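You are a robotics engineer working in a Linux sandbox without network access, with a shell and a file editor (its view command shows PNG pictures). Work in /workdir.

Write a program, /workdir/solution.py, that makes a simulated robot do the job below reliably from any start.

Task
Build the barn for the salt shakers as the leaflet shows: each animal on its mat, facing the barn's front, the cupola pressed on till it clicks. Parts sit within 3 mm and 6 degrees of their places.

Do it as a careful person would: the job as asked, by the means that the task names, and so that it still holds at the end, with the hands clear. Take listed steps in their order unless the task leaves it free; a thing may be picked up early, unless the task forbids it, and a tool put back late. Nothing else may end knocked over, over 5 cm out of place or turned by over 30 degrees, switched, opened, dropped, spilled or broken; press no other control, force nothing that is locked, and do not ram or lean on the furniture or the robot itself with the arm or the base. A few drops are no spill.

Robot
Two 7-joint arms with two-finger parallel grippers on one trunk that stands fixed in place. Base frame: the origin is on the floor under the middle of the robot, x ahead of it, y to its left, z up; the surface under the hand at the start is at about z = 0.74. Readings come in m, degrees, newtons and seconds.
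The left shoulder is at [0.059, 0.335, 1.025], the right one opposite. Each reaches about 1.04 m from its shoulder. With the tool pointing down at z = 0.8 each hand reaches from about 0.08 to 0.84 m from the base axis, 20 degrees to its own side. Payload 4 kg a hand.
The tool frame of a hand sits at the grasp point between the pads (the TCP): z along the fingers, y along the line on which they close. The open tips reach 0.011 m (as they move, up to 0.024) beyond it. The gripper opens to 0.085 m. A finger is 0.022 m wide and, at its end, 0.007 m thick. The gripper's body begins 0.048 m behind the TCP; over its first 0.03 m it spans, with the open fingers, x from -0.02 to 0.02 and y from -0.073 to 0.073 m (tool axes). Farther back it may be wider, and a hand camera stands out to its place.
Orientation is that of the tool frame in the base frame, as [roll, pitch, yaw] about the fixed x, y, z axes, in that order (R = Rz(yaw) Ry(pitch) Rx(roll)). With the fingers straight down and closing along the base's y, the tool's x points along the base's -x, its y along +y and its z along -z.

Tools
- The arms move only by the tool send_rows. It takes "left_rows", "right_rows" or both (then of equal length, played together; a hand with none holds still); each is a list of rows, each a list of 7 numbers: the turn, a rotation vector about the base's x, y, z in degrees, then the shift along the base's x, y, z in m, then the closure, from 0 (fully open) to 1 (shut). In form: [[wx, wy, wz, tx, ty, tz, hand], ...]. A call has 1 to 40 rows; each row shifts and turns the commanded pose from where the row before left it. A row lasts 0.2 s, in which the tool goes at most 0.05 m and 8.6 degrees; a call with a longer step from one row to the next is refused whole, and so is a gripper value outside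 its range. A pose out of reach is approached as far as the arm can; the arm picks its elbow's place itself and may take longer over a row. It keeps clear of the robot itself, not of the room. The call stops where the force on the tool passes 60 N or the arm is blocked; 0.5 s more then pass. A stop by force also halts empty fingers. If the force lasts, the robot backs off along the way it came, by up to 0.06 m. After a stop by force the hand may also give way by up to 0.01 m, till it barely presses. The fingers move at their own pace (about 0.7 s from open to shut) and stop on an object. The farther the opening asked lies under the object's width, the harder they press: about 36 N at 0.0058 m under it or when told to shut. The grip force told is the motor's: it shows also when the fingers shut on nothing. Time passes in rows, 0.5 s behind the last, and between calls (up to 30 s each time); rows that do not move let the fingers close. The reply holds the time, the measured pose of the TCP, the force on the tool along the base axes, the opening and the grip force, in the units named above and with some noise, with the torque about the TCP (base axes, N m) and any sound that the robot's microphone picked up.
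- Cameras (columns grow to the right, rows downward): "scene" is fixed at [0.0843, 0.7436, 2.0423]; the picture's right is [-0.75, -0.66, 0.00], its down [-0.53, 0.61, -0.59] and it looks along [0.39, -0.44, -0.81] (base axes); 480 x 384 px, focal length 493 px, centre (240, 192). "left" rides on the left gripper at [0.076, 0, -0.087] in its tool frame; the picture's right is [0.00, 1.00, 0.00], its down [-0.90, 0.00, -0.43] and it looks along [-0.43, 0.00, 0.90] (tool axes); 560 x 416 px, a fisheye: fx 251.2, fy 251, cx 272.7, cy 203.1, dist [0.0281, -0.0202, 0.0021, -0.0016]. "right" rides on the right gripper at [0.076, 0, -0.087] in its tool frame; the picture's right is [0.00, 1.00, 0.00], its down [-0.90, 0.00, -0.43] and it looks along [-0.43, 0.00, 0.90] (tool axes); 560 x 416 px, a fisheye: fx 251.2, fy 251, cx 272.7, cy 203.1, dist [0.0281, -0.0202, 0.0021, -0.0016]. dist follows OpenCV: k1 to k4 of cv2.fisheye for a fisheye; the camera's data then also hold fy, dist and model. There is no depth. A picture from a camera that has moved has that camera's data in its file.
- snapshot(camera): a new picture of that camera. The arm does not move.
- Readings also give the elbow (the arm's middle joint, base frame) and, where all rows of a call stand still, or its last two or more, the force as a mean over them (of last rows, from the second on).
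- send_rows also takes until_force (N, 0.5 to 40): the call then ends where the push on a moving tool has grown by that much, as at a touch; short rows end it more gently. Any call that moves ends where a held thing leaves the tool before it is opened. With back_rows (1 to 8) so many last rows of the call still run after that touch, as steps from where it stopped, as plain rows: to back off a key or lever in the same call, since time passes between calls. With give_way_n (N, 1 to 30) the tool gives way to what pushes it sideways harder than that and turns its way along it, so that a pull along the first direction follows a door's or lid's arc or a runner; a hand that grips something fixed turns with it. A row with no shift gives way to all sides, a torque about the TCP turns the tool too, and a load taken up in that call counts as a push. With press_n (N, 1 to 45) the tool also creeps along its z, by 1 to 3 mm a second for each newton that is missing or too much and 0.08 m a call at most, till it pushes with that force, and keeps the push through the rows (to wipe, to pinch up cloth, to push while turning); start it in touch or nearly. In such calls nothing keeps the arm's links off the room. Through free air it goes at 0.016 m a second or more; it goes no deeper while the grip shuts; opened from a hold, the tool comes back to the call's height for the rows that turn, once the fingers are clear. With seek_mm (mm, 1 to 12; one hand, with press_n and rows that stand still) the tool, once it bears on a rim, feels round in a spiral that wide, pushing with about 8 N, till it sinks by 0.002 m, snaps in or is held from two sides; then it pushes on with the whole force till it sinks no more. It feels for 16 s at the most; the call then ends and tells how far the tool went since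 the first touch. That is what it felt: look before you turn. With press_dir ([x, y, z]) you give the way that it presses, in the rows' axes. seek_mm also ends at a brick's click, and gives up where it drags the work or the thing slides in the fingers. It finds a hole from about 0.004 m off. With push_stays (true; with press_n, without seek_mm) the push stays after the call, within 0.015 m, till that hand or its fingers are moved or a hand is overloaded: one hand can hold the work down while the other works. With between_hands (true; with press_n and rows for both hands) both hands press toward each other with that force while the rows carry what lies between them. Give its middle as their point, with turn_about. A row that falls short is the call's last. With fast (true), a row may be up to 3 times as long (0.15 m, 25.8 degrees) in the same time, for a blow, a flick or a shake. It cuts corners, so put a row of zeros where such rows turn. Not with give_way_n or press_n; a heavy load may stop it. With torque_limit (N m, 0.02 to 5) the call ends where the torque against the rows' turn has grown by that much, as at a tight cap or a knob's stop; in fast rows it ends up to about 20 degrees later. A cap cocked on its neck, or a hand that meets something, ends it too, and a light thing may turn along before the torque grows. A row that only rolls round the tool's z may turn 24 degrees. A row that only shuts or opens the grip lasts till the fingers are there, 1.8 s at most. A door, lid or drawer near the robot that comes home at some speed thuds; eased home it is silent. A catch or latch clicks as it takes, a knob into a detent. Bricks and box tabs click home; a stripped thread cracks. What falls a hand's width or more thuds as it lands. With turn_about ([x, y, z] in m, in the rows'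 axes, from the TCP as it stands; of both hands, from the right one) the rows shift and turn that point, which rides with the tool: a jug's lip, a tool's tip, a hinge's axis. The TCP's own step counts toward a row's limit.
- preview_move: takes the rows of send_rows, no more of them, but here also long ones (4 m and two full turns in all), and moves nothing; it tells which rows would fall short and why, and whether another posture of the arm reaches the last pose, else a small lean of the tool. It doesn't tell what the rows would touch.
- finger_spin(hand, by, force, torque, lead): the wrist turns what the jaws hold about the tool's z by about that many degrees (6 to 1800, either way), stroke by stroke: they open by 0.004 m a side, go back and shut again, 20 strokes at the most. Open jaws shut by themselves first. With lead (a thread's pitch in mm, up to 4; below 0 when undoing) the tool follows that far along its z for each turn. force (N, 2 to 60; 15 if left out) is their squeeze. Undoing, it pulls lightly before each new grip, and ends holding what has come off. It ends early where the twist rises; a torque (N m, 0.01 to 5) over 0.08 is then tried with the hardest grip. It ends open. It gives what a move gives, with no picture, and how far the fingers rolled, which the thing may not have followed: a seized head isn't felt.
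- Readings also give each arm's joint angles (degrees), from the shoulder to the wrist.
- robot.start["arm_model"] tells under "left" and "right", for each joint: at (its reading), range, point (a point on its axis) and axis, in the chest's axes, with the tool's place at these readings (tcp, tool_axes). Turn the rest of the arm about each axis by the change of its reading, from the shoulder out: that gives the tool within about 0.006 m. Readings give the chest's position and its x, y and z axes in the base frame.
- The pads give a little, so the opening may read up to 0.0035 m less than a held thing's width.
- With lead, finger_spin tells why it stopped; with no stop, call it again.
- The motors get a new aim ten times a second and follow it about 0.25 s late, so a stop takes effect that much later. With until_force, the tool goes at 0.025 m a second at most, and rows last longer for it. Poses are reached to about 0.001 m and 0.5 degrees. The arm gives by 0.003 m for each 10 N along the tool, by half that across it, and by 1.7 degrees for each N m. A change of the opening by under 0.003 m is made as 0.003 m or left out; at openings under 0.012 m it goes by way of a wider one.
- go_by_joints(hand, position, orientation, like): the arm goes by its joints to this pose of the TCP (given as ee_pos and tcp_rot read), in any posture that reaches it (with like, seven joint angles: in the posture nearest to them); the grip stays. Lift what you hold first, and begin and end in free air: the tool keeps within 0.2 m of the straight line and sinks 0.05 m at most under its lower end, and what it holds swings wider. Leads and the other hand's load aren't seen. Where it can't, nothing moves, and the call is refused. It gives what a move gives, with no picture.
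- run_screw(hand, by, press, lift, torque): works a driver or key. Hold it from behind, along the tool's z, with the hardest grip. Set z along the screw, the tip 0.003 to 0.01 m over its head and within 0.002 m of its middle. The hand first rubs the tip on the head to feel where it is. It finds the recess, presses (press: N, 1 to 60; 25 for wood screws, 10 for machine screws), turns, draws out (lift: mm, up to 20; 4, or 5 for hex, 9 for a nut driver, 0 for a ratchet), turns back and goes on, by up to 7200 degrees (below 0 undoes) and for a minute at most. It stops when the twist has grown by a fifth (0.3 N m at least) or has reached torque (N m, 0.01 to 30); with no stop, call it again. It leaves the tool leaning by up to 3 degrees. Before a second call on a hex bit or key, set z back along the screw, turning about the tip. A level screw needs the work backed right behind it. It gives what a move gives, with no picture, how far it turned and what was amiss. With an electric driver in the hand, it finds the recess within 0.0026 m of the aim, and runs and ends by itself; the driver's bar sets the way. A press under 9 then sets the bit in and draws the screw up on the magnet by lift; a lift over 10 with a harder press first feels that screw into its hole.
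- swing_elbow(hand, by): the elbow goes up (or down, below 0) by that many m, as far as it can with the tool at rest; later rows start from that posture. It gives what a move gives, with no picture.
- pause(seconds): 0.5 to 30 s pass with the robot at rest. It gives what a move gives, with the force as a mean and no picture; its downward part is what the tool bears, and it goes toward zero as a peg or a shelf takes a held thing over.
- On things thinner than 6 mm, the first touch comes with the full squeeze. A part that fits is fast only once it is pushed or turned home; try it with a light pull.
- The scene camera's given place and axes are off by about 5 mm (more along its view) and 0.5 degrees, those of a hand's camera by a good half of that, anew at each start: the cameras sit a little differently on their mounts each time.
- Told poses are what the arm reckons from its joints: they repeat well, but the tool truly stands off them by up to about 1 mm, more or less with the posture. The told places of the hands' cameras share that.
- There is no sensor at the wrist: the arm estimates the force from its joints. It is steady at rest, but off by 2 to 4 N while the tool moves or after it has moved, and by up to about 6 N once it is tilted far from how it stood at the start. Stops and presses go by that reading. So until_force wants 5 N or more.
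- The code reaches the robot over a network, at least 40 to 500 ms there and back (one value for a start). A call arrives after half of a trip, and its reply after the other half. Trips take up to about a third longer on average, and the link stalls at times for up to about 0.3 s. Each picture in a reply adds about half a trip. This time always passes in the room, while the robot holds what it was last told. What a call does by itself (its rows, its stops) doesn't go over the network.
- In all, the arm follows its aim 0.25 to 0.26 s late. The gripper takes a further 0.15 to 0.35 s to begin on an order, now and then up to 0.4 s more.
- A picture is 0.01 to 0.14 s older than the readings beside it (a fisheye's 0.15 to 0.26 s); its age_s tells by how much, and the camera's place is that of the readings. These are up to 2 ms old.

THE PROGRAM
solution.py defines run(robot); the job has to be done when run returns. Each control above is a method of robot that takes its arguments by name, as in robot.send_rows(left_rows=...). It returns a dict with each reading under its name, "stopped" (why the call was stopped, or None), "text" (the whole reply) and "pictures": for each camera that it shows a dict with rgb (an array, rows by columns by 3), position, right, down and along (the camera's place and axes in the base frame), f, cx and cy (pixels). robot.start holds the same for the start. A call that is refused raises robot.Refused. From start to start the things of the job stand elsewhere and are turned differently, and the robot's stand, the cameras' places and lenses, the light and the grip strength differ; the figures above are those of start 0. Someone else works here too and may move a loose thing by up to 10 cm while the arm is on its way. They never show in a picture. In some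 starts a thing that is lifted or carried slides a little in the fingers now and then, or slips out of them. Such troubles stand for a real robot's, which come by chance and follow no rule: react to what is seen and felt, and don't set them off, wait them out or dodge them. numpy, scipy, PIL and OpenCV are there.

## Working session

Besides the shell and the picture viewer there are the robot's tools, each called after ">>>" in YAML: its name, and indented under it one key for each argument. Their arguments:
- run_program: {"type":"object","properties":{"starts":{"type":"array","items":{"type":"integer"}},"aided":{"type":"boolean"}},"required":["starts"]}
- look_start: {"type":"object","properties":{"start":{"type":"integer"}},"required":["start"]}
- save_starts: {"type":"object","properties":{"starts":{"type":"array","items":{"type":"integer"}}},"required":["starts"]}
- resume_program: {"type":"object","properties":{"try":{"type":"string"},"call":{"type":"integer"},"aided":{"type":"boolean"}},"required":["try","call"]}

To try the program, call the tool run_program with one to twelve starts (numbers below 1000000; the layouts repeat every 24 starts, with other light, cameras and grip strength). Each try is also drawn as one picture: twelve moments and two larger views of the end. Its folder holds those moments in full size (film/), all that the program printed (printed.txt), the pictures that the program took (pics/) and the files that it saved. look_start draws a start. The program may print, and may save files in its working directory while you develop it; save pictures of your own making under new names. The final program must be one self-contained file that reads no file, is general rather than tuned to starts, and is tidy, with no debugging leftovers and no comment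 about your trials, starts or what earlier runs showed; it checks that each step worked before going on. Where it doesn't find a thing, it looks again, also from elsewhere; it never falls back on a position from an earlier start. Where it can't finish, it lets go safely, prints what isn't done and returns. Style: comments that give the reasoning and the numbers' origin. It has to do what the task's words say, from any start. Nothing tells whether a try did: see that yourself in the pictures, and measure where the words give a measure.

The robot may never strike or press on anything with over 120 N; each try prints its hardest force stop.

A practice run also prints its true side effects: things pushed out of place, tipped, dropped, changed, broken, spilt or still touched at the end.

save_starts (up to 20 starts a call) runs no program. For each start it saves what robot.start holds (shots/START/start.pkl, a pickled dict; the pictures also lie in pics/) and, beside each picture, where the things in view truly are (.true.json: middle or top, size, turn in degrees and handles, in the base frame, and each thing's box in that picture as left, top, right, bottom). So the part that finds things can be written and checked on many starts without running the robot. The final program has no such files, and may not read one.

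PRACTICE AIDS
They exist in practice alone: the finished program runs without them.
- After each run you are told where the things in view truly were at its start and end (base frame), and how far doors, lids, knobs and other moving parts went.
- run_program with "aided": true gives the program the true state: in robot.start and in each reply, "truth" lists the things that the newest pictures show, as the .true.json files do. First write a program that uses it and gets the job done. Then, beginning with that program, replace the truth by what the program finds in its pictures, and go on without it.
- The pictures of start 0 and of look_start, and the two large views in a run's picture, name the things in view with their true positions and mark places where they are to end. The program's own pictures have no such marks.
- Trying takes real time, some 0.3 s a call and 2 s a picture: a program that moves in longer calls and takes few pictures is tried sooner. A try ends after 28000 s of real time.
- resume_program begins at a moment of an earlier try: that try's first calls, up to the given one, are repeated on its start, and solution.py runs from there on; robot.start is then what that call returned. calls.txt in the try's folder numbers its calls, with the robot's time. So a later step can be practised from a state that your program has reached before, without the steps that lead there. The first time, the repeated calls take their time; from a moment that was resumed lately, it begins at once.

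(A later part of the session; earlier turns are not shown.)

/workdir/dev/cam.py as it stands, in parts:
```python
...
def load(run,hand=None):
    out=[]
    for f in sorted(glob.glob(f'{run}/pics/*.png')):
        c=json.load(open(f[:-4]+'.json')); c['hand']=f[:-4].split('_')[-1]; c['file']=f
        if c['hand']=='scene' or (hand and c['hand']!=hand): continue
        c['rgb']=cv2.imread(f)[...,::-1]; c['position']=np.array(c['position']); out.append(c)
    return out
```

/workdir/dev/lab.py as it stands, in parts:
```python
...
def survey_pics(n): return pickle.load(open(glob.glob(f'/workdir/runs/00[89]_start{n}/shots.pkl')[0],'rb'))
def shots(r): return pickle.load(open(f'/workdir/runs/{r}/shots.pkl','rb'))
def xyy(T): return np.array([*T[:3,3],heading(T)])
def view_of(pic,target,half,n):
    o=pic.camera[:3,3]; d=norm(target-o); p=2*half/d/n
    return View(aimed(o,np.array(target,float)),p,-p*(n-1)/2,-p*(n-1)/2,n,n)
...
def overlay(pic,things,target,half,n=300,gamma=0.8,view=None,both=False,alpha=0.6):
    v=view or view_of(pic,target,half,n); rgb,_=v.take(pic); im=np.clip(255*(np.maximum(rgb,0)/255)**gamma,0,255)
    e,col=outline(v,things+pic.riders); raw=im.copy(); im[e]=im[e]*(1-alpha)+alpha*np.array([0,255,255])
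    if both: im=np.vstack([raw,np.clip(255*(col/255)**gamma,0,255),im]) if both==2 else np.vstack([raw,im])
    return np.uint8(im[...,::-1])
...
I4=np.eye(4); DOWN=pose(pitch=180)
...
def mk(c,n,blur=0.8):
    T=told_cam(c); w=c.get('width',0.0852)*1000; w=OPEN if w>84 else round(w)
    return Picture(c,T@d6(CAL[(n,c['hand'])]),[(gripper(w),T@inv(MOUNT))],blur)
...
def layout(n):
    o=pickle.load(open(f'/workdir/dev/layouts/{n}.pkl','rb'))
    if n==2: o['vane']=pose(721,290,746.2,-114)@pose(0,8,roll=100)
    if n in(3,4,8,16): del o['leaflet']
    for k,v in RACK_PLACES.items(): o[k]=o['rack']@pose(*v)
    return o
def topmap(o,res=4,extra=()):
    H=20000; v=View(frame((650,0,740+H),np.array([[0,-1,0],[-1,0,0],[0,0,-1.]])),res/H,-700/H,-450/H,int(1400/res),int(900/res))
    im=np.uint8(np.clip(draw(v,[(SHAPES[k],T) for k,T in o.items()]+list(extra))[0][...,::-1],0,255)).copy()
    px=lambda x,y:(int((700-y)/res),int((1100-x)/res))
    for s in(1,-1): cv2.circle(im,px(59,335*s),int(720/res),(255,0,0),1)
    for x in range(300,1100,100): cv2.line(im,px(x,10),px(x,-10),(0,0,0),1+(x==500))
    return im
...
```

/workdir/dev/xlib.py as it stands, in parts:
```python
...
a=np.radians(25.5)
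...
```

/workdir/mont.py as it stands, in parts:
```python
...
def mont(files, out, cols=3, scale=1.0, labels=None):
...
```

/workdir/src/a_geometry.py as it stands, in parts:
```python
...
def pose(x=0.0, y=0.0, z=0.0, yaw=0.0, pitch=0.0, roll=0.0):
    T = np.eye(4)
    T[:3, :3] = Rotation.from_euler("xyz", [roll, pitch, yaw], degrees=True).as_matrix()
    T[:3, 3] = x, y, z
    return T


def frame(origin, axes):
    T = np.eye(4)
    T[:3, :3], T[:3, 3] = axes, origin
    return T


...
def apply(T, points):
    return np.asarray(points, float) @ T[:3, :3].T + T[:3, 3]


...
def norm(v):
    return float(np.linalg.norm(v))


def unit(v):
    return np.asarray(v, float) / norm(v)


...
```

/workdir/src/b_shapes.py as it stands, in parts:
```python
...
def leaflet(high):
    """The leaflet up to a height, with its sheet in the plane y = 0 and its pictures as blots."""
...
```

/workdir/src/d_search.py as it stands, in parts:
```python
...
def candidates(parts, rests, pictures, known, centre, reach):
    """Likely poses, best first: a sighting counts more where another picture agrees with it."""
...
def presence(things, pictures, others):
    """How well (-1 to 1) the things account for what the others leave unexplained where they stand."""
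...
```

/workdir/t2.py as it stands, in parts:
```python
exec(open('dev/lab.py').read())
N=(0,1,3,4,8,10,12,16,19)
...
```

```bash
cd /workdir && cat mont.py && cat > t.py <<'E'
exec(open('dev/lab.py').read())
ims=[]
for n in range(24):
    im=topmap(layout(n),res=4); cv2.putText(im,str(n),(5,20),0,0.7,(0,0,255),2); ims.append(im)
rows=[np.hstack(ims[i:i+4]) for i in range(0,24,4)]
cv2.imwrite('v/a.png',np.vstack(rows))
E
python t.py; cat runs/007_start15/printed.txt | head -60
```

```text
import sys, cv2, numpy as np
def mont(files, out, cols=3, scale=1.0, labels=None):
    ims=[cv2.imread(f) if isinstance(f,str) else f for f in files]
    h=max(i.shape[0] for i in ims); w=max(i.shape[1] for i in ims)
    rows=(len(ims)+cols-1)//cols
    M=np.zeros((rows*h,cols*w,3),np.uint8)
    for k,i in enumerate(ims):
        i=i.copy()
        if labels: cv2.putText(i,str(labels[k]),(4,16),0,0.5,(0,255,255),1)
        M[k//cols*h:k//cols*h+i.shape[0],k%cols*w:k%cols*w+i.shape[1]]=i
    if scale!=1: M=cv2.resize(M,None,fx=scale,fy=scale,interpolation=cv2.INTER_CUBIC if scale>1 else cv2.INTER_AREA)
    cv2.imwrite(out,M)
if __name__=='__main__':
    mont(sys.argv[4:],sys.argv[1],int(sys.argv[2]),float(sys.argv[3]),[f.split('/')[-1] if 'shots' not in f else f.split('/')[1] for f in sys.argv[4:]])
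right [ 0.5  -0.3   1.05] [-270.    0.    0.] err [-0.6 -0.4 -1.9] [0.2 0.2 0. ] q [-2.2, 19.0, -8.2, 83.3, 2.5, 78.1, -96.1] F [-1.9, 0.4, 0.0] t 7.8
right [0.52  0.007 1.106] [-270.   55.    0.] err [-1.2 -0.7 -1.8] [ 0.2  0.1 -0. ] q [-6.9, 27.5, -26.0, 87.8, -48.9, 60.5, -82.1] F [4.9, -2.0, 1.1] t 15.9
left grip 0.5 0.0424 0.1 21.4
left grip 0.75 0.0216 0.1 23.0
left grip 0.93 0.0067 0.1 24.5
left grip 0.68 0.0269 0.1 25.9
left grip 1 0.008 33.1 31.5
STOPPED stopped in row 7 (right hand): the arm was blocked (hand on the other arm); the commanded pose is now the measured one
left [ 0.606 -0.04   1.   ] [276.   0.   0.] err [12.2 15.7 36.3] [-3.9 -5.6 -3.3] q [37.1, 48.0, 17.4, 35.8, -14.1, 90.6, -119.8] F [-1.3, 1.9, -2.7] t 43.0
STOPPED stopped in row 4 (left hand): the force on the tool passed its limit at 60 N (the readings are from after the stop); the commanded pose is now the measured one
left [ 0.606 -0.04   0.869] [276.   0.   0.] err [ 6.5  6.6 92.4] [-1.7 -1.8 -0.4] q [38.4, 52.7, 17.4, 39.6, -14.5, 86.6, -123.1] F [-2.1, -0.1, -1.6] t 44.6
back hover ([612.2, -33.9, 961.4], [-2.1, -0.1, -1.6], 0.008)
STOPPED stopped in row 5 (left hand): the force on the tool changed by as much as was asked; the commanded pose now lies on the row's line, as far along as the tool got
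left [ 0.606 -0.04   0.845] [276.   0.   0.] err [  6.1   7.1 109.6] [-0.1 -0.5  0. ] q [38.3, 54.9, 17.6, 36.4, -14.2, 89.5, -124.0] F [-2.6, 0.2, -1.8] t 46.4
back z0 0.8488 ([611.8, -33.4, 954.6], [-2.6, 0.2, -1.8], 0.008) time: 46.4
([611.9, -33.5, 955.1], [-3.5, 2.8, -1.1], 0.008)
left grip 0.82 0.0152 0.0 48.8
left [ 0.606 -0.04   0.93 ] [276.   0.   0.] err [-0.4 -0.6  2.1] [0.1 0.1 0.1] q [39.3, 55.6, 17.4, 39.1, -14.3, 86.8, -124.5] F [-1.4, 0.1, 0.7] t 49.7
left grip 0.68 0.0272 0.0 50.9
left grip 1 0.008 32.7 57.9
left [0.551 0.079 1.   ] [186.   0.   0.] err [-1.3  1.4 -0.8] [ 0.5 -0.5  0.2] q [25.9, 35.0, -2.4, 66.3, 2.0, 78.6, -34.4] F [-1.2, 1.3, 1.9] t 71.3
left [0.551 0.079 0.869] [186.   0.   0.] err [-1.1  1.3 -0.4] [ 0.5 -0.5  0.3] q [26.0, 41.6, -2.0, 79.3, 2.3, 58.9, -35.0] F [-1.9, 0.6, 1.3] t 73.1
end hover ([550.3, 80.5, 868.6], [-1.9, 0.6, 1.3], 0.008)
STOPPED stopped in row 9 (left hand): the force on the tool changed by as much as was asked; the commanded pose now lies on the row's line, as far along as the tool got
left [0.551 0.079 0.845] [186.   0.   0.] err [-0.3  0.4  7.5] [ 0.1 -0.4  0.2] q [25.9, 42.9, -2.1, 80.1, 2.1, 56.7, -34.7] F [-0.9, -1.1, 0.9] t 75.9
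end z0 0.8483 ([551.1, 79.6, 852.5], [-0.9, -1.1, 0.9], 0.008) time: 75.9
([551.1, 79.6, 852.5], [-0.8, -1.2, 0.7], 0.008)
left grip 0.82 0.0147 0.1 78.3
left grip 0.68 0.0269 0.1 81.0
left grip 1 0.008 32.3 87.3
left [ 0.56  -0.003  1.   ] [186.   0.   0.] err [ 2.8  3.  -0.4] [-0.8 -0.2  0.2] q [33.2, 42.6, 0.7, 52.0, -1.0, 84.7, -38.8] F [1.0, 5.8, -0.3] t 95.5
left [ 0.56  -0.003  0.83 ] [186.   0.   0.] err [ 0.5 -0.5 82.8] [-0.5  0.1  0.2] q [33.6, 45.8, 0.5, 62.0, -0.9, 72.1, -39.1] F [0.2, 3.2, 1.8] t 96.7
div hover ([560.6, -4.0, 912.8], [0.2, 3.2, 1.8], 0.008)
left [ 0.56  -0.003  0.806] [186.   0.   0.] err [  0.5  -0.6 106.7] [-0.5  0.1  0.2] q [33.6, 45.8, 0.5, 62.0, -0.9, 72.1, -39.1] F [0.1, 3.1, 1.8] t 97.8
div z0 0.8099 ([560.6, -4.1, 912.7], [0.1, 3.1, 1.8], 0.008) 
([560.6, -4.1, 912.7], [0.1, 3.2, 1.7], 0.008)
left grip 0.82 0.0147 0.0 101.2
left [ 0.56  -0.003  0.93 ] [186.   0.   0.] err [-0.6  4.2 -2.9] [1.4 0.6 0.2] q [34.2, 45.8, 1.2, 59.3, 0.0, 76.2, -39.6] F [1.6, 7.1, -3.0] t 102.0
left grip 0.68 0.0269 0.0 103.5
left [0.463 0.291 0.93 ] [264.   0.   0.] err [-2.5 -5.8  2.6] [ 0.7  1.2 -0.5] q [23.2, 21.4, 22.3, 103.8, -8.6, 57.8, -81.0] F [-0.7, -0.4, 0.2] t 106.3
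left grip 1 0.0061 31.7 110.2
left [ 0.521 -0.049  1.   ] [276.   0.   0.] err [ 3.6 11.8  0.6] [-3.5 -0.9  1.1] q [46.8, 39.6, 20.9, 59.2, -15.9, 80.8, -125.6] F [-6.0, 24.5, 0.6] t 122.3
left [ 0.521 -0.049  0.808] [276.   0.   0.] err [  0.7   3.8 155.4] [-0.6 -0.9 -0.5] q [48.8, 42.5, 21.0, 60.6, -14.4, 78.1, -125.7] F [-8.5, 17.3, 2.9] t 123.3
gate hover ([521.4, -45.6, 963.4], [-8.5, 17.3, 2.9], 0.0061)
left [ 0.521 -0.049  0.784] [276.   0.   0.] err [  0.2   4.  179.5] [-0.4 -0.8 -0.4] q [48.8, 42.6, 21.1, 60.4, -14.3, 78.3, -125.9] F [-8.3, 18.3, 2.5] t 125.4
gate z0 0.7875 ([520.9, -45.4, 963.5], [-8.3, 18.3, 2.5], 0.0061) 
([520.9, -45.4, 963.5], [-8.3, 18.4, 2.6], 0.0061)
left grip 0.82 0.016 0.0 127.8
left [ 0.521 -0.049  0.93 ] [276.   0.   0.] err [ 0.5  4.2 33.4] [-0.4 -0.9 -0.3] q [48.9, 42.6, 21.1, 60.5, -14.3, 78.2, -125.9] F [-8.8, 17.7, 2.9] t 128.6
left grip 0.68 0.0269 0.1 129.9
left [0.612 0.275 0.93 ] [264.   0.   0.] err [-0.8 -5.9 -1.7] [ 4.2  1.1 -0.8] q [19.0, 40.5, 20.2, 71.4, -9.3, 71.5, -83.2] F [-2.0, -0.7, 2.4] t 132.3
left grip 1 0.0061 31.7 135.4
left [0.612 0.275 1.   ] [264.   0.   0.] err [-0.6  0.8 -1.2] [ 0.1 -0.3 -0. ] q [15.4, 35.9, 19.2, 66.0, -11.3, 79.6, -81.6] F [-1.0, 0.6, -0.6] t 145.3
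STOPPED stopped in row 7 (left hand): the force on the tool changed by as much as was asked; the commanded pose now lies on the row's line, as far along as the tool got
left [0.612 0.275 0.855] [264.   0.   0.] err [ 0.2 -0.2  3.2] [ 0.3 -0.2 -0.1] q [15.4, 43.4, 17.6, 79.3, -13.7, 59.1, -79.3] F [-0.9, 0.8, 0.6] t 149.3
gable z0 0.8581 ([612.5, 275.0, 858.2], [-0.9, 0.8, 0.6], 0.0061)
left grip 0.68 0.0269 0.0 150.8
left grip 1 0.0061 32.0 159.0
STOPPED stopped in row 7 (left hand): the force on the tool changed by as much as was asked; the commanded pose now lies on the row's line, as far along as the tool got
left [0.413 0.296 0.778] [264.   0.   0.] err [0.2 0.  3.5] [-0.1  0.2 -0.1] q [14.8, 33.1, 13.2, 123.5, -17.1, 25.3, -72.0] F [-1.4, -0.1, 1.1] t 173.1
```

View /workdir/v/a.png

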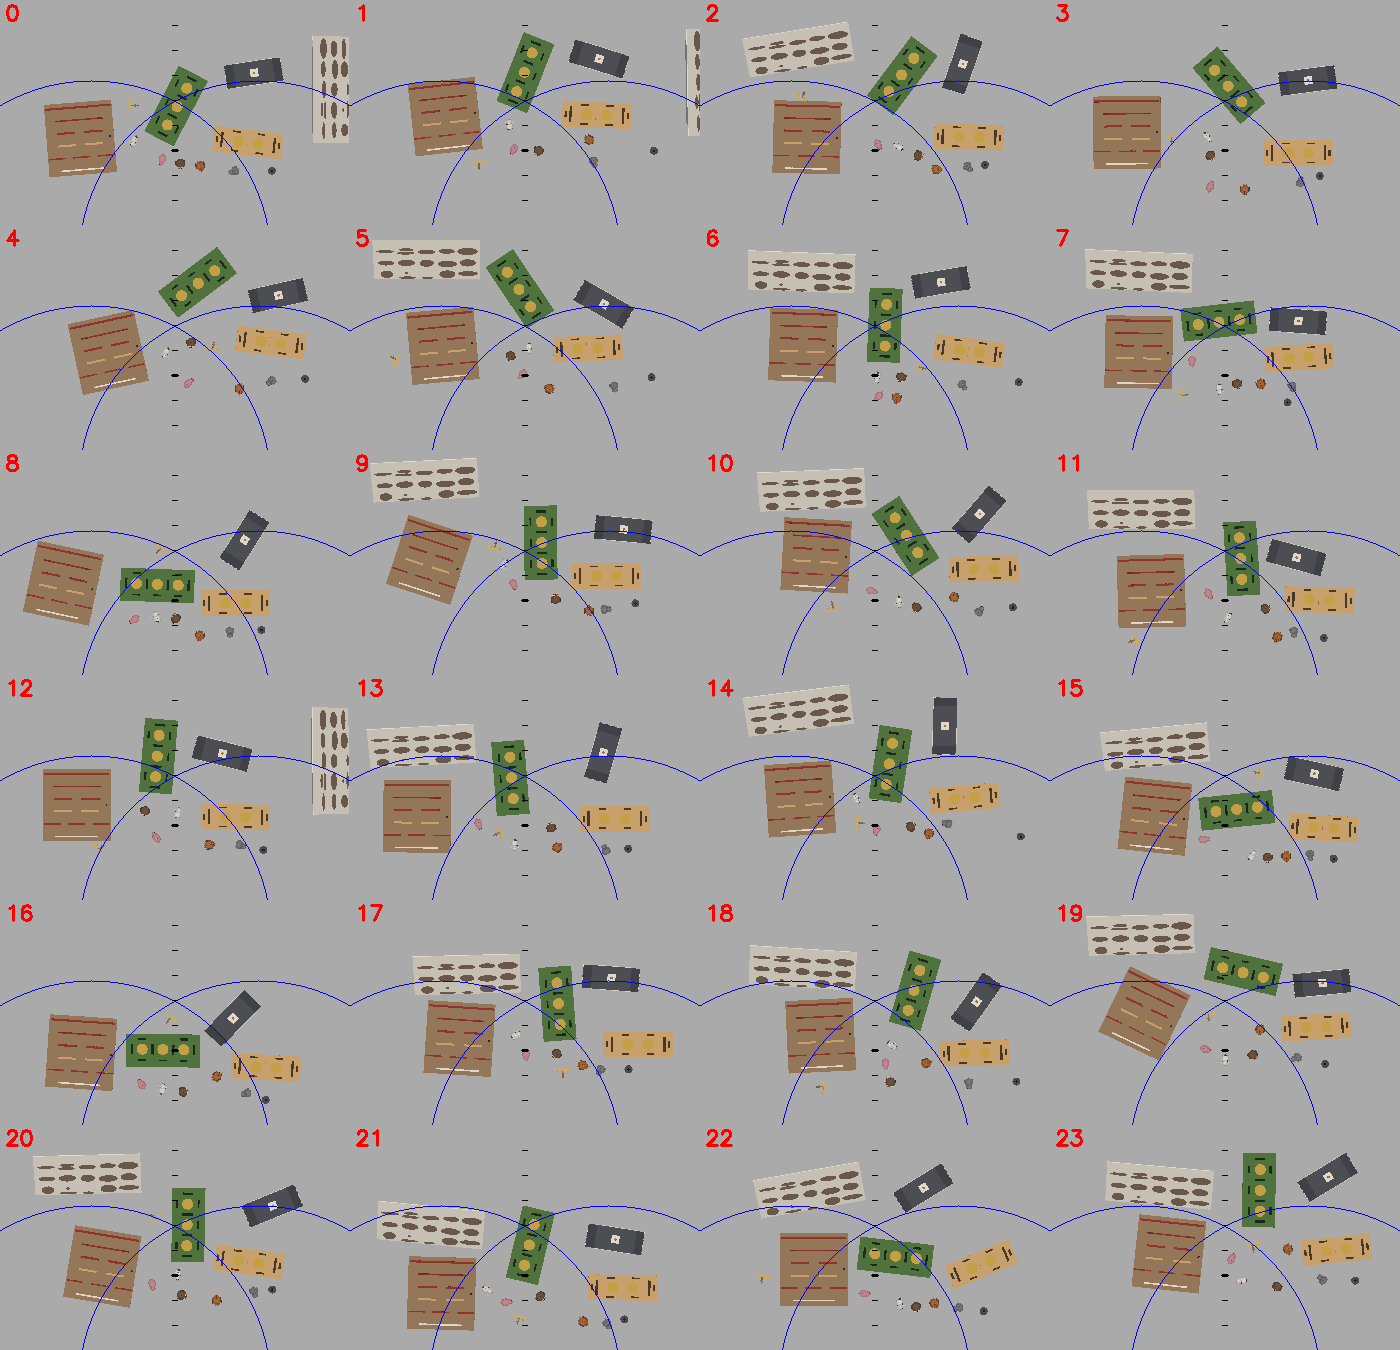

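```bash
cd /workdir && cat > t.py <<'E'
exec(open('dev/lab.py').read())
s=pickle.load(open('shots/0/start.pkl','rb'))
print([k for k in s])
for side in ('left','right'):
    m=s['arm_model'][side]; print(m)
print(s['text'][:1500])
for n in range(0,40,3):
    s=pickle.load(open(f'shots/{n}/start.pkl','rb'))
    print(n,s['chest position'],np.round(np.array(s['left_ee_pos'])*1000),s['left_tcp_rot'],s['left_joint angles'],np.round(np.array(s['right_ee_pos'])*1000),s['right_joint angles'])
E
python t.py
```

```text
['stopped', 'text', 'time', 'left_ee_pos', 'left_tcp_rot', 'left_ft_force', 'left_ft_torque', 'left_width', 'left_finger_force', 'left_joint angles', 'left_elbow', 'right_ee_pos', 'right_tcp_rot', 'right_ft_force', 'right_ft_torque', 'right_width', 'right_finger_force', 'right_joint angles', 'right_elbow', 'chest position', 'chest axes', 'pictures', 'arm_model']
{'at': [-9.1, 21.13, -29.29, 87.07, 10.54, 74.6, 158.45], 'range': [[-175.0, 175.0], [-126.0, 126.0], [-175.0, 175.0], [2.0, 145.0], [-175.0, 175.0], [-117.0, 117.0], [-175.0, 175.0]], 'point': [[0.06, 0.33, -0.1284], [0.0592, 0.3353, 0.0], [0.133, 0.3536, 0.1962], [0.2059, 0.3597, 0.3936], [0.391, 0.2805, 0.3392], [0.4861, 0.2432, 0.311], [0.4859, 0.2431, 0.1435]], 'axis': [[0.0, 0.0, -1.0], [-0.1582, 0.9874, 0.0], [0.356, 0.057, 0.9327], [0.3126, 0.9334, -0.1764], [0.8977, -0.351, -0.2663], [0.3642, 0.9313, 0.0], [-0.0008, 0.0003, -1.0]], 'slides': [False, False, False, False, False, False, False], 'tcp': [0.4858, 0.2431, 0.0015], 'tool_axes': [[-1.0, -0.0034, 0.0008], [-0.0034, 1.0, 0.0003], [-0.0008, 0.0003, -1.0]]}
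{'at': [3.45, 31.86, -30.57, 79.06, 16.25, 73.42, 145.18], 'range': [[-175.0, 175.0], [-126.0, 126.0], [-175.0, 175.0], [2.0, 145.0], [-175.0, 175.0], [-117.0, 117.0], [-175.0, 175.0]], 'point': [[0.06, -0.33, -0.1284], [0.0603, -0.3354, 0.0], [0.1715, -0.335, 0.1787], [0.2793, -0.323, 0.3591], [0.4402, -0.2036, 0.3014], [0.5234, -0.1454, 0.2712], [0.5233, -0.1452, 0.1037]], 'axis': [[0.0, 0.0, 1.0], [-0.0602, 0.9982, 0.0], [-0.5269, -0.0318, -0.8494], [-0.483, 0.8334, 0.2684], [-0.7866, -0.5477, 0.285], [-0.5713, 0.8207, 0.0003], [-0.0002, -0.0004, 1.0]], 'slides': [False, False, False, False, False, False, False], 'tcp': [0.5234, -0.1451, -0.0383], 'tool_axes': [[-1.0, -0.0004, -0.0002], [-0.0004, 1.0, 0.0004], [0.0002, 0.0004, -1.0]]}
time: 0.0
left_ee_pos: [0.4856, 0.2432, 1.0264]
left_tcp_rot: [180.0, 0.0, -179.8]
left_ft_force: [0.0, 0.0, 0.0]
left_ft_torque: [0.0, 0.0, 0.0]
left_width: 0.0853
left_finger_force: 0.1
left_joint angles: [-9.1, 21.1, -29.3, 87.1, 10.5, 74.6, 158.4]
left_elbow: [0.206, 0.3601, 1.4178]
right_ee_pos: [0.5234, -0.1452, 0.9866]
right_tcp_rot: [180.0, 0.0, -180.0]
right_ft_force: [0.0, 0.0, 0.0]
right_ft_torque: [0.0, 0.0, 0.0]
right_width: 0.0853
right_finger_force: 0.1
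right_joint angles: [3.5, 31.9, -30.6, 79.1, 16.2, 73.4, 145.2]
right_elbow: [0.279, -0.323, 1.3839]
chest position: [-0.0001, 0.0002, 1.0248]
chest axes: [[1.0, 0.0, 0.0], [0.0, 1.0, 0.0], [0.0, 0.0, 1.0]]
0 [-0.0001, 0.0002, 1.0248] [ 486.  243. 1026.] [180.0, 0.0, -179.8] [-9.1, 21.1, -29.3, 87.1, 10.5, 74.6, 158.4] [ 523. -145.  987.] [3.5, 31.9, -30.6, 79.1, 16.2, 73.4, 145.2]
3 [-0.0001, -0.0001, 1.0249] [ 471.  271. 1008.] [179.9, 0.0, 180.0] [-31.9, 27.8, -60.3, 92.5, 25.0, 74.4, 147.6] [ 484. -247. 1054.] [-28.3, 29.2, -64.0, 83.1, 26.4, 83.8, 144.5]
6 [0.0001, -0.0001, 1.025] [ 430.  162. 1057.] [-180.0, 0.0, 179.9] [-5.1, 17.8, -40.1, 87.7, 11.6, 78.7, 144.2] [ 403. -220. 1088.] [-37.3, 19.6, -74.8, 90.1, 18.9, 84.9, 141.7]
9 [0.0001, 0.0002, 1.0249] [ 434.  150. 1089.] [-180.0, 0.0, 179.9] [1.3, 17.1, -33.5, 81.3, 9.3, 84.5, 145.5] [ 430. -162. 1084.] [-8.0, 18.1, -44.9, 83.4, 12.7, 83.7, 143.2]
12 [0.0, 0.0001, 1.0249] [ 483.  249. 1023.] [-180.0, 0.0, -180.0] [-7.1, 20.1, -25.0, 88.4, 8.7, 73.4, 160.9] [ 510. -186. 1009.] [-12.0, 32.3, -49.9, 81.4, 24.7, 77.7, 141.3]
15 [0.0001, 0.0, 1.025] [ 509.  189. 1000.] [-180.0, 0.1, 180.0] [-9.0, 30.3, -42.7, 83.2, 20.8, 74.6, 144.7] [ 416. -196. 1081.] [-29.1, 22.3, -71.2, 88.0, 21.1, 84.8, 137.3]
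18 [0.0001, 0.0, 1.0246] [ 528.  131. 1032.] [-179.9, 0.1, -179.7] [0.0, 34.0, -42.3, 70.9, 22.2, 83.0, 139.9] [ 490. -318. 1016.] [-38.3, 31.0, -63.8, 88.8, 28.2, 77.8, 151.8]
21 [0.0, 0.0, 1.0246] [ 496.  220. 1017.] [-179.9, 0.0, 180.0] [-10.7, 25.2, -37.4, 85.2, 15.5, 74.8, 151.9] [ 557. -312.  995.] [-30.3, 41.1, -62.2, 77.8, 36.1, 81.9, 149.7]
24 [-0.0001, 0.0001, 1.0248] [ 504.  203. 1021.] [-180.0, 0.1, 179.9] [-14.6, 30.0, -49.7, 82.3, 23.0, 78.2, 144.1] [ 441. -129. 1069.] [0.1, 21.3, -40.7, 81.3, 13.8, 82.4, 139.4]
27 [0.0001, -0.0, 1.025] [ 483.  248. 1044.] [-180.0, 0.0, 179.9] [-4.7, 18.9, -21.8, 85.4, 7.1, 77.0, 162.5] [ 508. -194.  991.] [-13.7, 32.9, -50.6, 84.6, 25.8, 74.8, 140.8]
30 [-0.0002, 0.0001, 1.0246] [ 436.  147. 1070.] [180.0, 0.1, 180.0] [-5.0, 20.0, -44.1, 83.7, 13.9, 81.9, 140.8] [ 468. -276. 1049.] [-39.4, 35.5, -81.2, 87.3, 35.1, 87.0, 138.1]
33 [-0.0, -0.0002, 1.0249] [512. 183. 995.] [-180.0, 0.1, -180.0] [-1.5, 28.2, -30.6, 83.2, 14.7, 72.5, 149.5] [ 483. -250. 1012.] [-29.1, 31.0, -63.2, 89.2, 28.2, 77.2, 142.8]
36 [-0.0001, 0.0001, 1.0248] [ 455.  297. 1045.] [-180.0, 0.0, 180.0] [-42.7, 27.9, -72.3, 90.7, 26.8, 81.2, 148.1] [ 436. -147. 1065.] [-2.8, 19.4, -40.4, 84.5, 12.5, 80.8, 142.0]
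39 [0.0, -0.0001, 1.0247] [ 499.  216. 1029.] [-180.0, 0.0, -180.0] [-10.9, 25.5, -39.0, 82.9, 16.1, 77.3, 151.1] [ 469. -276. 1081.] [-37.9, 30.9, -76.6, 82.3, 30.1, 89.7, 143.3]
```

```bash
cd /workdir && cat > t.py <<'E'
exec(open('dev/lab.py').read())
def joints(side,T):
    s=1 if side=='left' else -1
    S=np.array([59.5,335.3*s,1025]); W=apply(T,(0,0,-311)); d=W-S; L=norm(d)
    az=math.degrees(math.atan2(d[1],d[0])); el=math.degrees(math.asin(d[2]/L))
    L=min(L,734.9)
    j2=90-el-math.degrees(math.acos((420**2+L*L-315**2)/(2*420*L))); j4=180-math.degrees(math.acos((420**2+315**2-L*L)/(2*420*315)))
    F=pose(yaw=az,pitch=j2+j4)
    a,b,c=Rotation.from_matrix(F[:3,:3].T@T[:3,:3]).as_euler('ZYZ',degrees=True)
    return np.array([-s*az,j2,0,j4,s*a,b,c]),L
for r in ['005_start15','006_start15','007_start15','008_start3','008_start6','009_start18']:
    print(r)
    for c in shots(r)[::3 if r<'008' else 1]:
        if 'q' not in c: continue
        T=frame(c['pose'][0]*1000,c['pose'][1]); j,L=joints(c['hand'],T)
        print(c['hand'][0],np.round(c['q']).astype(int),np.round(j).astype(int),int(L))
E
python t.py
```

```text
005_start15
l [ 24  54 -36  51  28  82 129] [ 37  50   0  50   0  80 -37] 667
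l [ 31  48 -10  65   8  67  20] [  36   48    0   64    0   67 -156] 624
l [  48   57   30   50  -26   79 -145] [38 56  0 47  0 77 22] 674
l [ 48  59   3  51  -3  71 -52] [ 47  59   0  49   0  72 127] 670
l [ 17  54 -20  63  18  65 138] [ 26  53   0  63   0  64 -32] 629
l [ -1  29 -23  96  13  58 160] [15 27  0 96  0 57 -9] 499
l [-20  42 -36  76  24  69 169] [-1 37  0 77  0 66  6] 578
l [-37  35 -52  98  44  39 153] [-3 25  0 99 -7 31 14] 483
l [-37  20 -51 125  45  23 138] [  5  12   0 126  -3  17   3] 347
l [-27  35 -64 102  43  72  45] [  15   20    0  103   12   58 -106] 463
l [-13  44 -40  67  24  87 -17] [  6  39   0  68   0  84 180] 613
l [-20  22 -26 104   0  56 -88] [  0  19   0 104 -12  58 102] 460
r [-49  57 -60  88  53  66 156] [-18  41   0  89   0  49 -15] 527
r [-58  34 -66 123  63  35 127] [-10  17   0 125  -8  18 -14] 352
r [-22  27 -18 107  10  47  -4] [ -8  25   0 108  -1  47 174] 441
r [-30  26 -48 106  60  37 113] [  6  18   0 107  27  24  41] 446
r [-10  50 -38  51  38  85 101] [ 4 45  0 51  9 79 66] 664
r [ -9  35 -17  74  16  58 -23] [   1   33    0   75    4   58 -165] 588
r [  22   69   -2   14    1   97 -112] [ 22  71   0  10   0 100 -68] 732
r [ 10  59 -20  57  18  67 -28] [  19   58    0   56    0   66 -161] 649
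r [  6  70 -40  37  43  79 105] [17 66  0 37  5 75 63] 698
r [  2  67 -48  45  44  81 146] [16 60  0 46  0 74 16] 678
r [  2  67 -48  45  44  81 146] [16 60  0 46  0 74 16] 678
006_start15
r [ 10  29 -34 111  22  47  34] [ 36  25   0 111   0  45 125] 424
r [ 21  46 -15  75  13  60  -8] [ 30  46   0  75   0  60 180] 587
r [-15  47 -44 112 -68   0 -62] [  15   37    0  113  -95   28 -133] 414
r [  2  50 -51  94  65  47 120] [32 38  0 95  9 28 19] 504
r [  5  50 -36  80  31  60  44] [ 24  45   0  80   0  56 114] 567
r [  36   48   10   71   -8   62 -114] [ 31  48   0  70   0  62 -59] 605
r [ 33  44 -24 108  93  53  45] [ 50  41   0 108  84  38 133] 438
r [ 10  51 -41  70  33  71  39] [ 30  45   0  70   0  66 120] 606
r [ 24  46 -11  75   9  59 -66] [  31   46    0   74    0   60 -120] 590
r [ 22  54 -38  76  58  75  56] [ 42  48   0  76  29  61 107] 583
r [-46  29 -57 124  35  46  56] [ -2  17   0 125   0  38  88] 353
r [ 14  50 -30  75  26  62 -18] [ 30  46   0  75   0  60 180] 586
r [-16  48 -45 112 -33  -1 -97] [  15   38    0  113  -96   29 -134] 413
r [ -3  57 -65  94  75  57 115] [32 38  0 94  9 28 19] 504
r [ -1  55 -49  80  43  64  35] [ 24  45   0  80   0  55 114] 565
r [  28   48   -5   72    4   60 -123] [ 31  48   0  71   0  61 -59] 602
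r [ 20  52 -45 108 101  68  46] [ 49  42   0 109  86  37 136] 437
r [  8  54 -48  70  39  73  42] [ 30  45   0  70   0  65 114] 606
r [ 21  47 -17  74  14  61 -70] [  31   46    0   73    0   61 -120] 592
r [ 20  56 -44  76  62  78  55] [ 42  48   0  76  29  61 107] 583
007_start15Traceback (most recent call last):
  File "/workdir/t.py", line 13, in <module>
    for c in shots(r)[::3 if r<'008' else 1]:
             ~~~~~^^^
  File "<string>", line 14, in shots
FileNotFoundError: [Errno 2] No such file or directory: '/workdir/runs/007_start15/shots.pkl'
```

```bash
cd /workdir && cat > t.py <<'E'
exec(open('dev/lab.py').read())
for n in range(40):
    s=pickle.load(open(f'shots/{n}/start.pkl','rb'))
    for h in('left','right'):
        q=s[h+'_joint angles']
        if not(q[6]>130 and -85<q[2]<0 and q[5]>60): print(n,h,np.round(np.array(s[h+'_ee_pos'])*1000),s[h+'_tcp_rot'],q)
ims=[]
for n in (0,1,3,4,8,12,16,15):
    S=survey_pics(n); ims+=[np.uint8(S[i]['rgb'][...,::-1]) for i in (5,len(S)-1)]
mont(ims,'v/a.png',4,0.65,[n for n in (0,1,3,4,8,12,16,15) for _ in (0,1)])
E
python t.py; grep -h -o '"name": "barn base"[^}]*' shots/*/pics/*scene.true.json 2>/dev/null | head -2; ls shots/0 shots/0/pics
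```

```text
16 left [532. 332. 982.] [179.9, 0.1, -180.0] [29.0, 29.7, 46.4, 87.3, -22.1, 72.4, -159.7]
28 right [ 446. -310. 1076.] [180.0, 0.1, 179.9] [-48.6, 33.2, -87.0, 87.6, 33.3, 90.3, 142.3]
"name": "barn base", "centre": [0.679, -0.002, 0.75], "size": [0.296, 0.132, 0.02], "yaw": 152.0, "tilt": 0, "foot_top_z": [0.74, 0.76], "box": [220, 153, 292, 230]
"name": "barn base", "centre": [0.812, 0.0, 0.75], "size": [0.296, 0.132, 0.02], "yaw": -22.0, "tilt": 0, "foot_top_z": [0.74, 0.76]
shots/0:
pics
start.pkl

shots/0/pics:
000_left.json
000_left.png
000_left.true.json
000_right.json
000_right.png
000_right.true.json
000_scene.json
000_scene.png
000_scene.true.json
```

View /workdir/v/a.png

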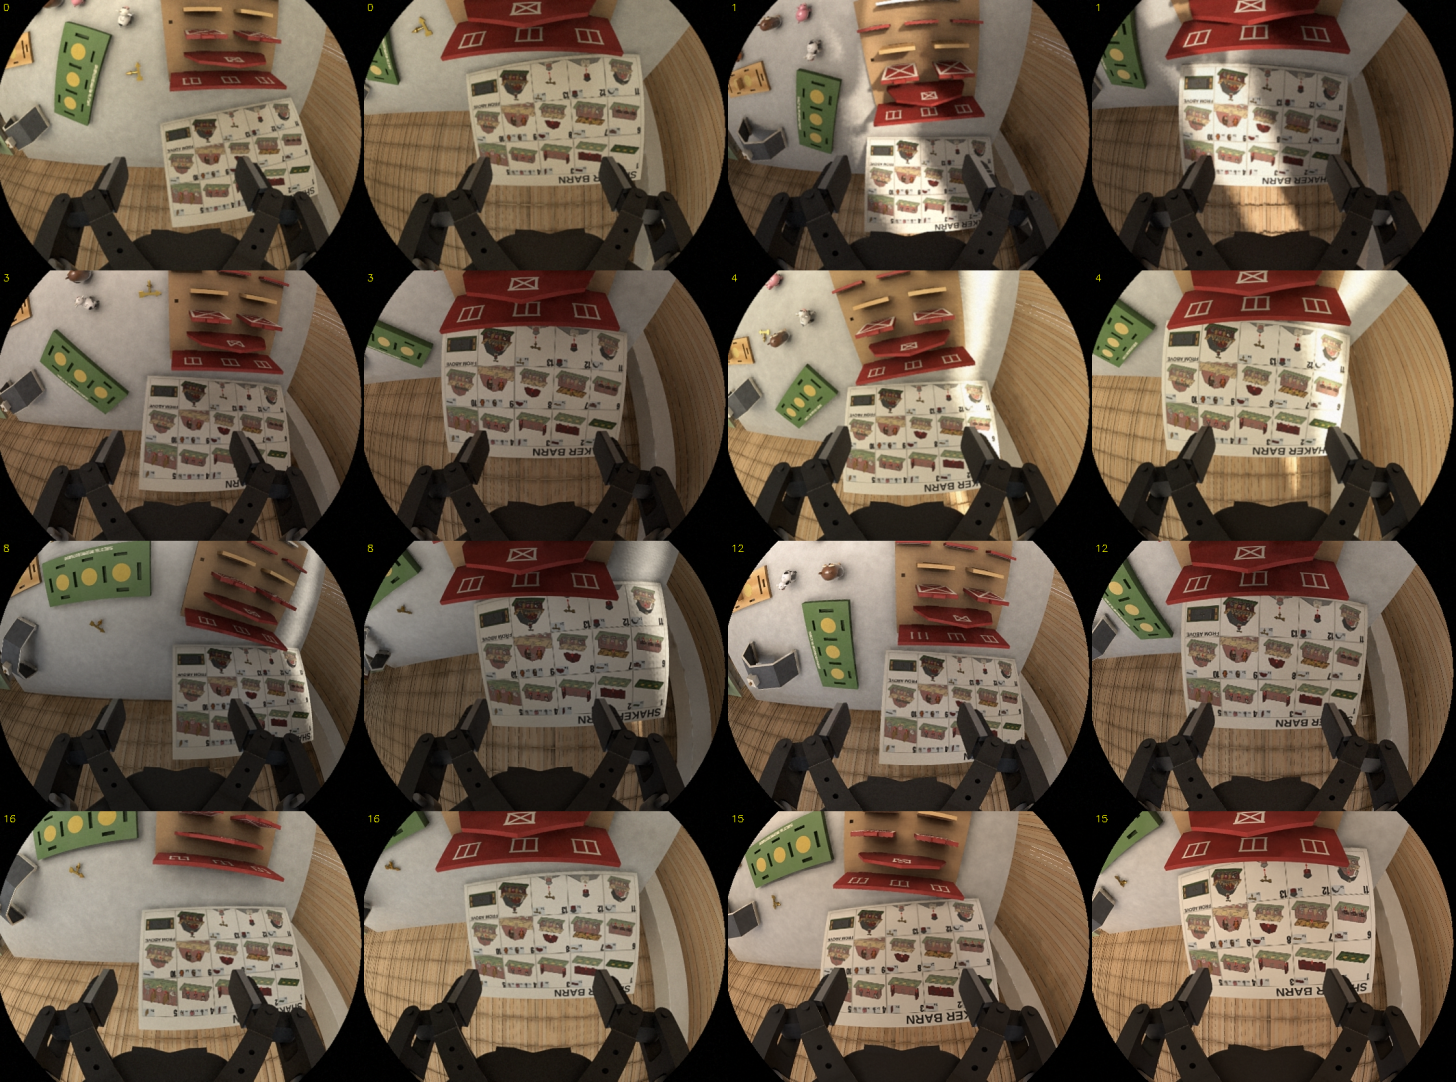

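```bash
cd /workdir && cat > t.py <<'E'
exec(open('dev/lab.py').read())
P=[(SHAPES['leaflet'],I4)]
for n in (0,1,3,4,8,12,16):
    S=survey_pics(n); pics=[mk(c,n) for c in S]; o=layout(n); o.pop('leaflet',None); known=[(SHAPES[k],T) for k,T in o.items()]
    for tag,pp in (('7',pics[:7]),('9',pics)):
      for hi in (150,300):
        C=candidates([(leaflet(hi),I4)],[pose(z=746,roll=-30)],pp,known,np.array([600,0]),800)
        C=[T for T in C if gap([(P[0][0],T)],known,8)>-25][:5]
        F=[fit(P,T,pp,known,levels=(6,3,1.7)) for T in C]
        for f in F: f.score=presence([(P[0][0],f.pose)],pp,known)
        f=max(F,key=lambda f:f.score); print(n,tag,hi,F.index(f),xyy(f.pose),'%.2f gap %.0f'%(f.score,gap([(P[0][0],f.pose)],known,8)),flush=True)
E
python t.py
```

```text
0 7 150 2 [ 743.03 -693.98  746.      0.18] 0.49 gap 50
0 7 300 4 [768.74 514.93 746.   -80.12] 0.32 gap 50
0 9 150 4 [ 743.03 -693.98  746.      0.18] 0.49 gap 50
0 9 300 4 [768.85 517.69 746.   -81.01] 0.27 gap 50
1 7 150 2 [ 773.76 -790.44  746.      0.91] 0.45 gap 50
1 7 300 0 [979.15 602.89 746.    52.03] 0.13 gap 37
1 9 150 4 [ 773.76 -790.44  746.      0.91] 0.45 gap 50
1 9 300 2 [1074.78  355.4   746.     49.58] 0.09 gap 50
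3 7 150 1 [ 712.19 -640.28  746.     -0.28] 0.17 gap 31
3 7 300 3 [ 647.14  801.08  746.   -179.97] 0.44 gap 50
3 9 150 1 [ 712.19 -640.28  746.     -0.28] 0.17 gap 31
3 9 300 3 [ 642.09  801.26  746.   -179.95] 0.42 gap 50
4 7 150 4 [ 604.3  -842.09  746.      0.06] 0.57 gap 50
4 7 300 3 [ 730.27 -841.6   746.      0.46] 0.53 gap 50
4 9 150 4 [ 604.3  -842.09  746.      0.06] 0.57 gap 50
4 9 300 3 [ 730.27 -841.6   746.      0.46] 0.53 gap 50
8 7 150 0 [ 644.39 -594.27  746.     -0.15] 0.19 gap 50
8 7 300 2 [1156.71  178.38  746.     90.16] 0.33 gap 50
8 9 150 2 [ 825.78 -571.66  746.     -5.6 ] 0.22 gap 30
8 9 300 2 [1151.92  160.56  746.     93.35] 0.18 gap 50
12 7 150 3 [ 758.27 -692.96  746.      0.48] 0.50 gap 50
12 7 300 0 [ 718.41 -693.44  746.      0.26] 0.51 gap 50
12 9 150 3 [ 758.27 -692.96  746.      0.48] 0.50 gap 50
12 9 300 0 [ 718.41 -693.44  746.      0.26] 0.51 gap 50
16 7 150 1 [744.45 486.25 746.   -91.  ] 0.28 gap 50
16 7 300 4 [747.87 398.91 746.   -87.3 ] 0.65 gap 50
16 9 150 1 [745.62 488.33 746.   -92.08] 0.24 gap 50
16 9 300 4 [748.09 398.71 746.   -87.33] 0.62 gap 50
```

```bash
cd /workdir && cat > t.py <<'E'
exec(open('dev/lab.py').read())
ims=[]
for n in (0,12,15):
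    S=survey_pics(n); pics=[mk(c,n) for c in S]; o=layout(n)
    for i in (5,7,8):
        p=pics[i]; t=apply(o['rack'],(0,290,100)); ims.append(overlay(p,[(SHAPES[k],T) for k,T in o.items()],t,400,n=450))
mont(ims,'v/a.png',3,1)
E
python t.py
```

```text
(no output)
```

View /workdir/v/a.png

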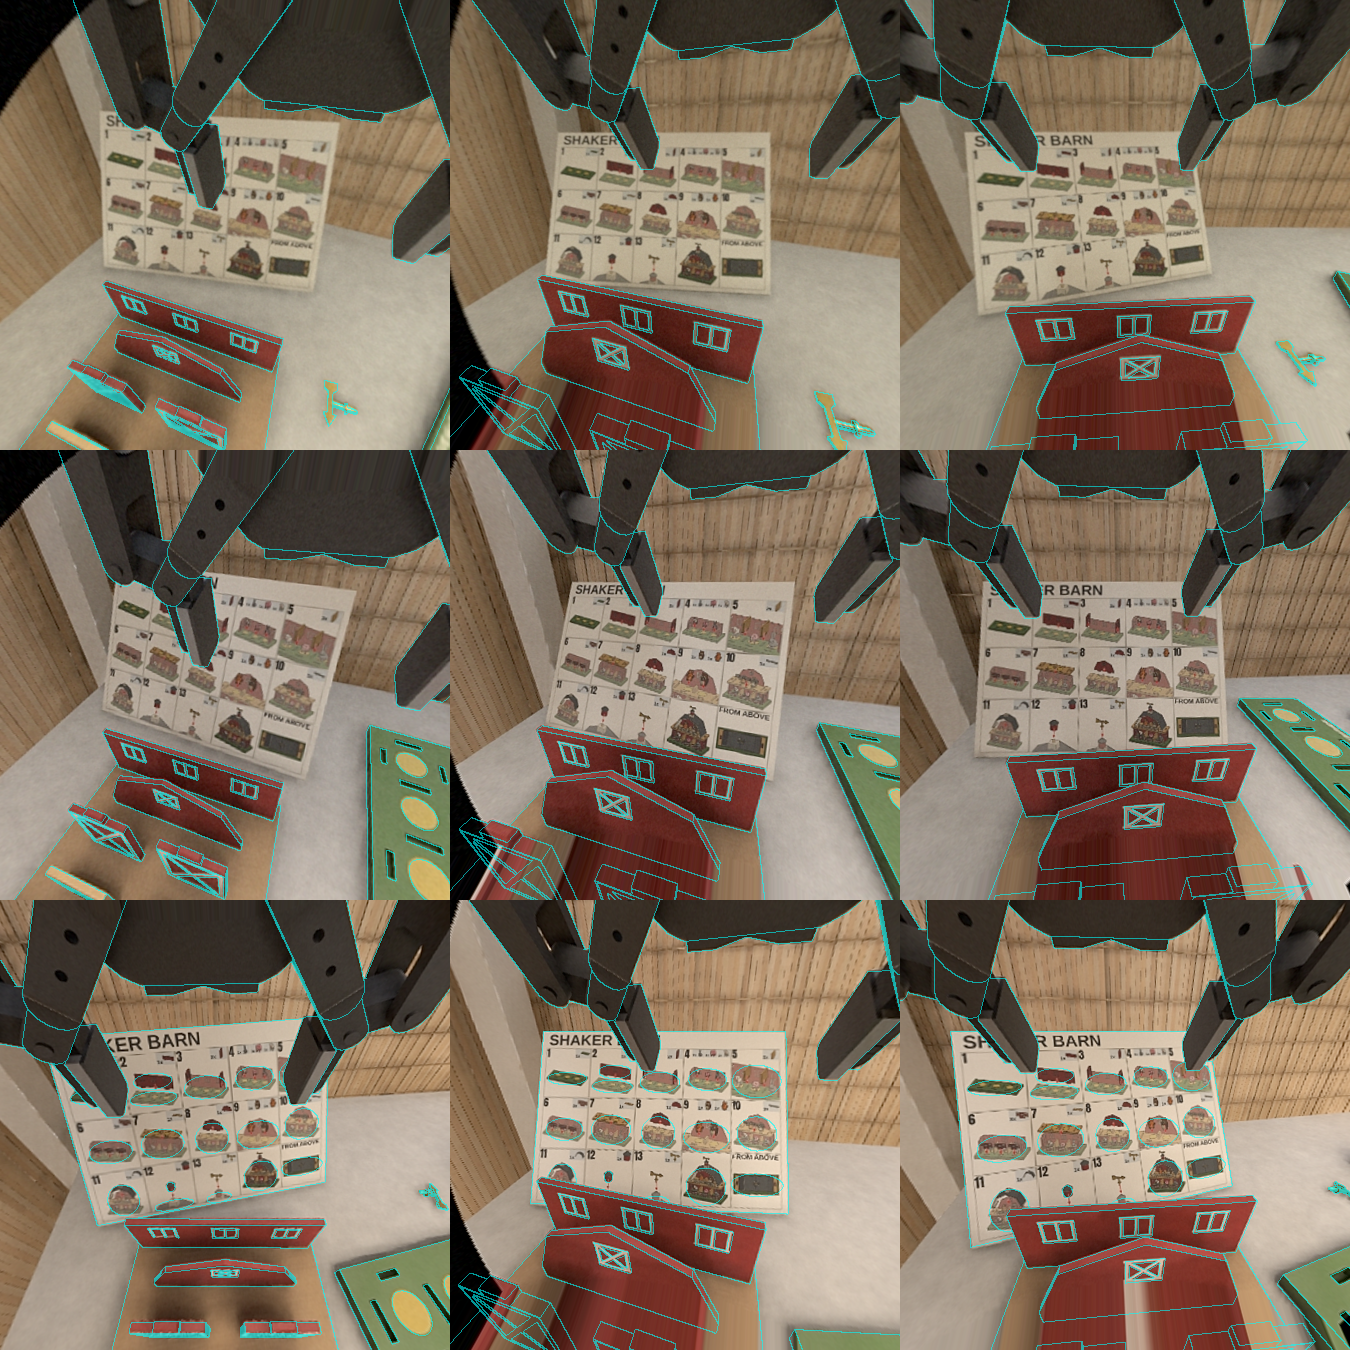

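```bash
cd /workdir && cat > t.py <<'E'
exec(open('dev/lab.py').read())
P=[(SHAPES['leaflet'],I4)]
for n,pts in ((0,{7:[(558,132),(771,132),(769,294)],8:[(965,131),(1197,132),(1212,274)]}),(12,{7:[(571,583),(795,583),(772,779)],8:[(982,583),(1220,583),(1226,752)]})):
    S=survey_pics(n); pics=[mk(c,n) for c in S]; o=layout(n); t=apply(o['rack'],(0,290,100))
    for k in range(3):
        A=np.zeros((3,3)); b=np.zeros(3)
        for i in (7,8):
            v=view_of(pics[i],t,400,450); u,w=pts[i][k]; d=unit(v.eye[:3,:3]@[v.left+v.pitch*(u%450),v.top+v.pitch*(w%450),1]); Q=np.eye(3)-np.outer(d,d); A+=Q; b+=Q@v.eye[:3,3]
        print(n,np.linalg.solve(A,b))
    print(xyy(o['rack']))
for n in range(24):
    o=layout(n)
    if 'leaflet' in o: print(n,xyy(o['leaflet']),xyy(inv(o['rack'])@o['leaflet']))
E
python t.py
```

```text
0 [ 873.2   665.36 1005.11]
0 [ 944.11  266.6  1004.26]
0 [835.87 229.42 750.14]
[548.26 380.42 756.   -85.42]
12 [ 953.83  639.64 1003.48]
12 [ 933.8   217.84 1003.44]
12 [791.36 225.8  741.71]
[581.82 394.24 756.   -90.  ]
0 [ 743.04 -693.98  746.      0.18] [1086.53  108.37  -10.     85.6 ]
1 [ 773.8  -790.43  746.      0.91] [1119.91   13.7   -10.     84.52]
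2 [826.28 292.66 746.   -80.73] [-25.07 272.82 -10.    10.62]
5 [885.35 392.55 746.   -89.89] [-37.87 271.23 -10.    -5.01]
6 [835.95 296.35 746.   -92.19] [-14.22 214.18 -10.    -0.21]
7 [839.28 347.45 746.   -92.48] [ -5.31 245.3  -10.    -1.39]
9 [902.17 395.9  746.   -87.12] [-85.47 224.06 -10.    20.96]
10 [863.62 250.31 746.   -87.64] [-23.61 182.1  -10.     5.69]
11 [786.71 334.62 746.   -90.  ] [-30.97 250.29 -10.    -1.65]
12 [ 758.27 -692.96  746.      0.48] [1087.18  176.5   -10.     90.49]
13 [740.67 407.8  746.   -86.94] [ 23.56 204.19 -10.     3.71]
14 [881.13 296.   746.   -82.85] [ 24.9  274.29 -10.     3.15]
15 [737.32 271.11 746.   -84.65] [-10.14 200.21 -10.    11.45]
17 [726.68 230.49 746.   -88.51] [ 21.17 180.9  -10.     5.3 ]
18 [752.27 294.2  746.   -93.7 ] [-65.34 196.39 -10.    -6.5 ]
19 [884.06 334.68 746.   -88.61] [-111.62  207.98  -10.     26.94]
20 [825.92 347.44 746.   -88.56] [-102.04  276.77  -10.     10.88]
21 [624.87 384.84 746.   -95.56] [-54.62 194.77 -10.    -3.89]
22 [764.66 248.24 746.   -79.97] [ -2.37 239.93 -10.     9.99]
23 [781.66 269.42 746.   -95.09] [-64.19 189.44 -10.     1.05]
```

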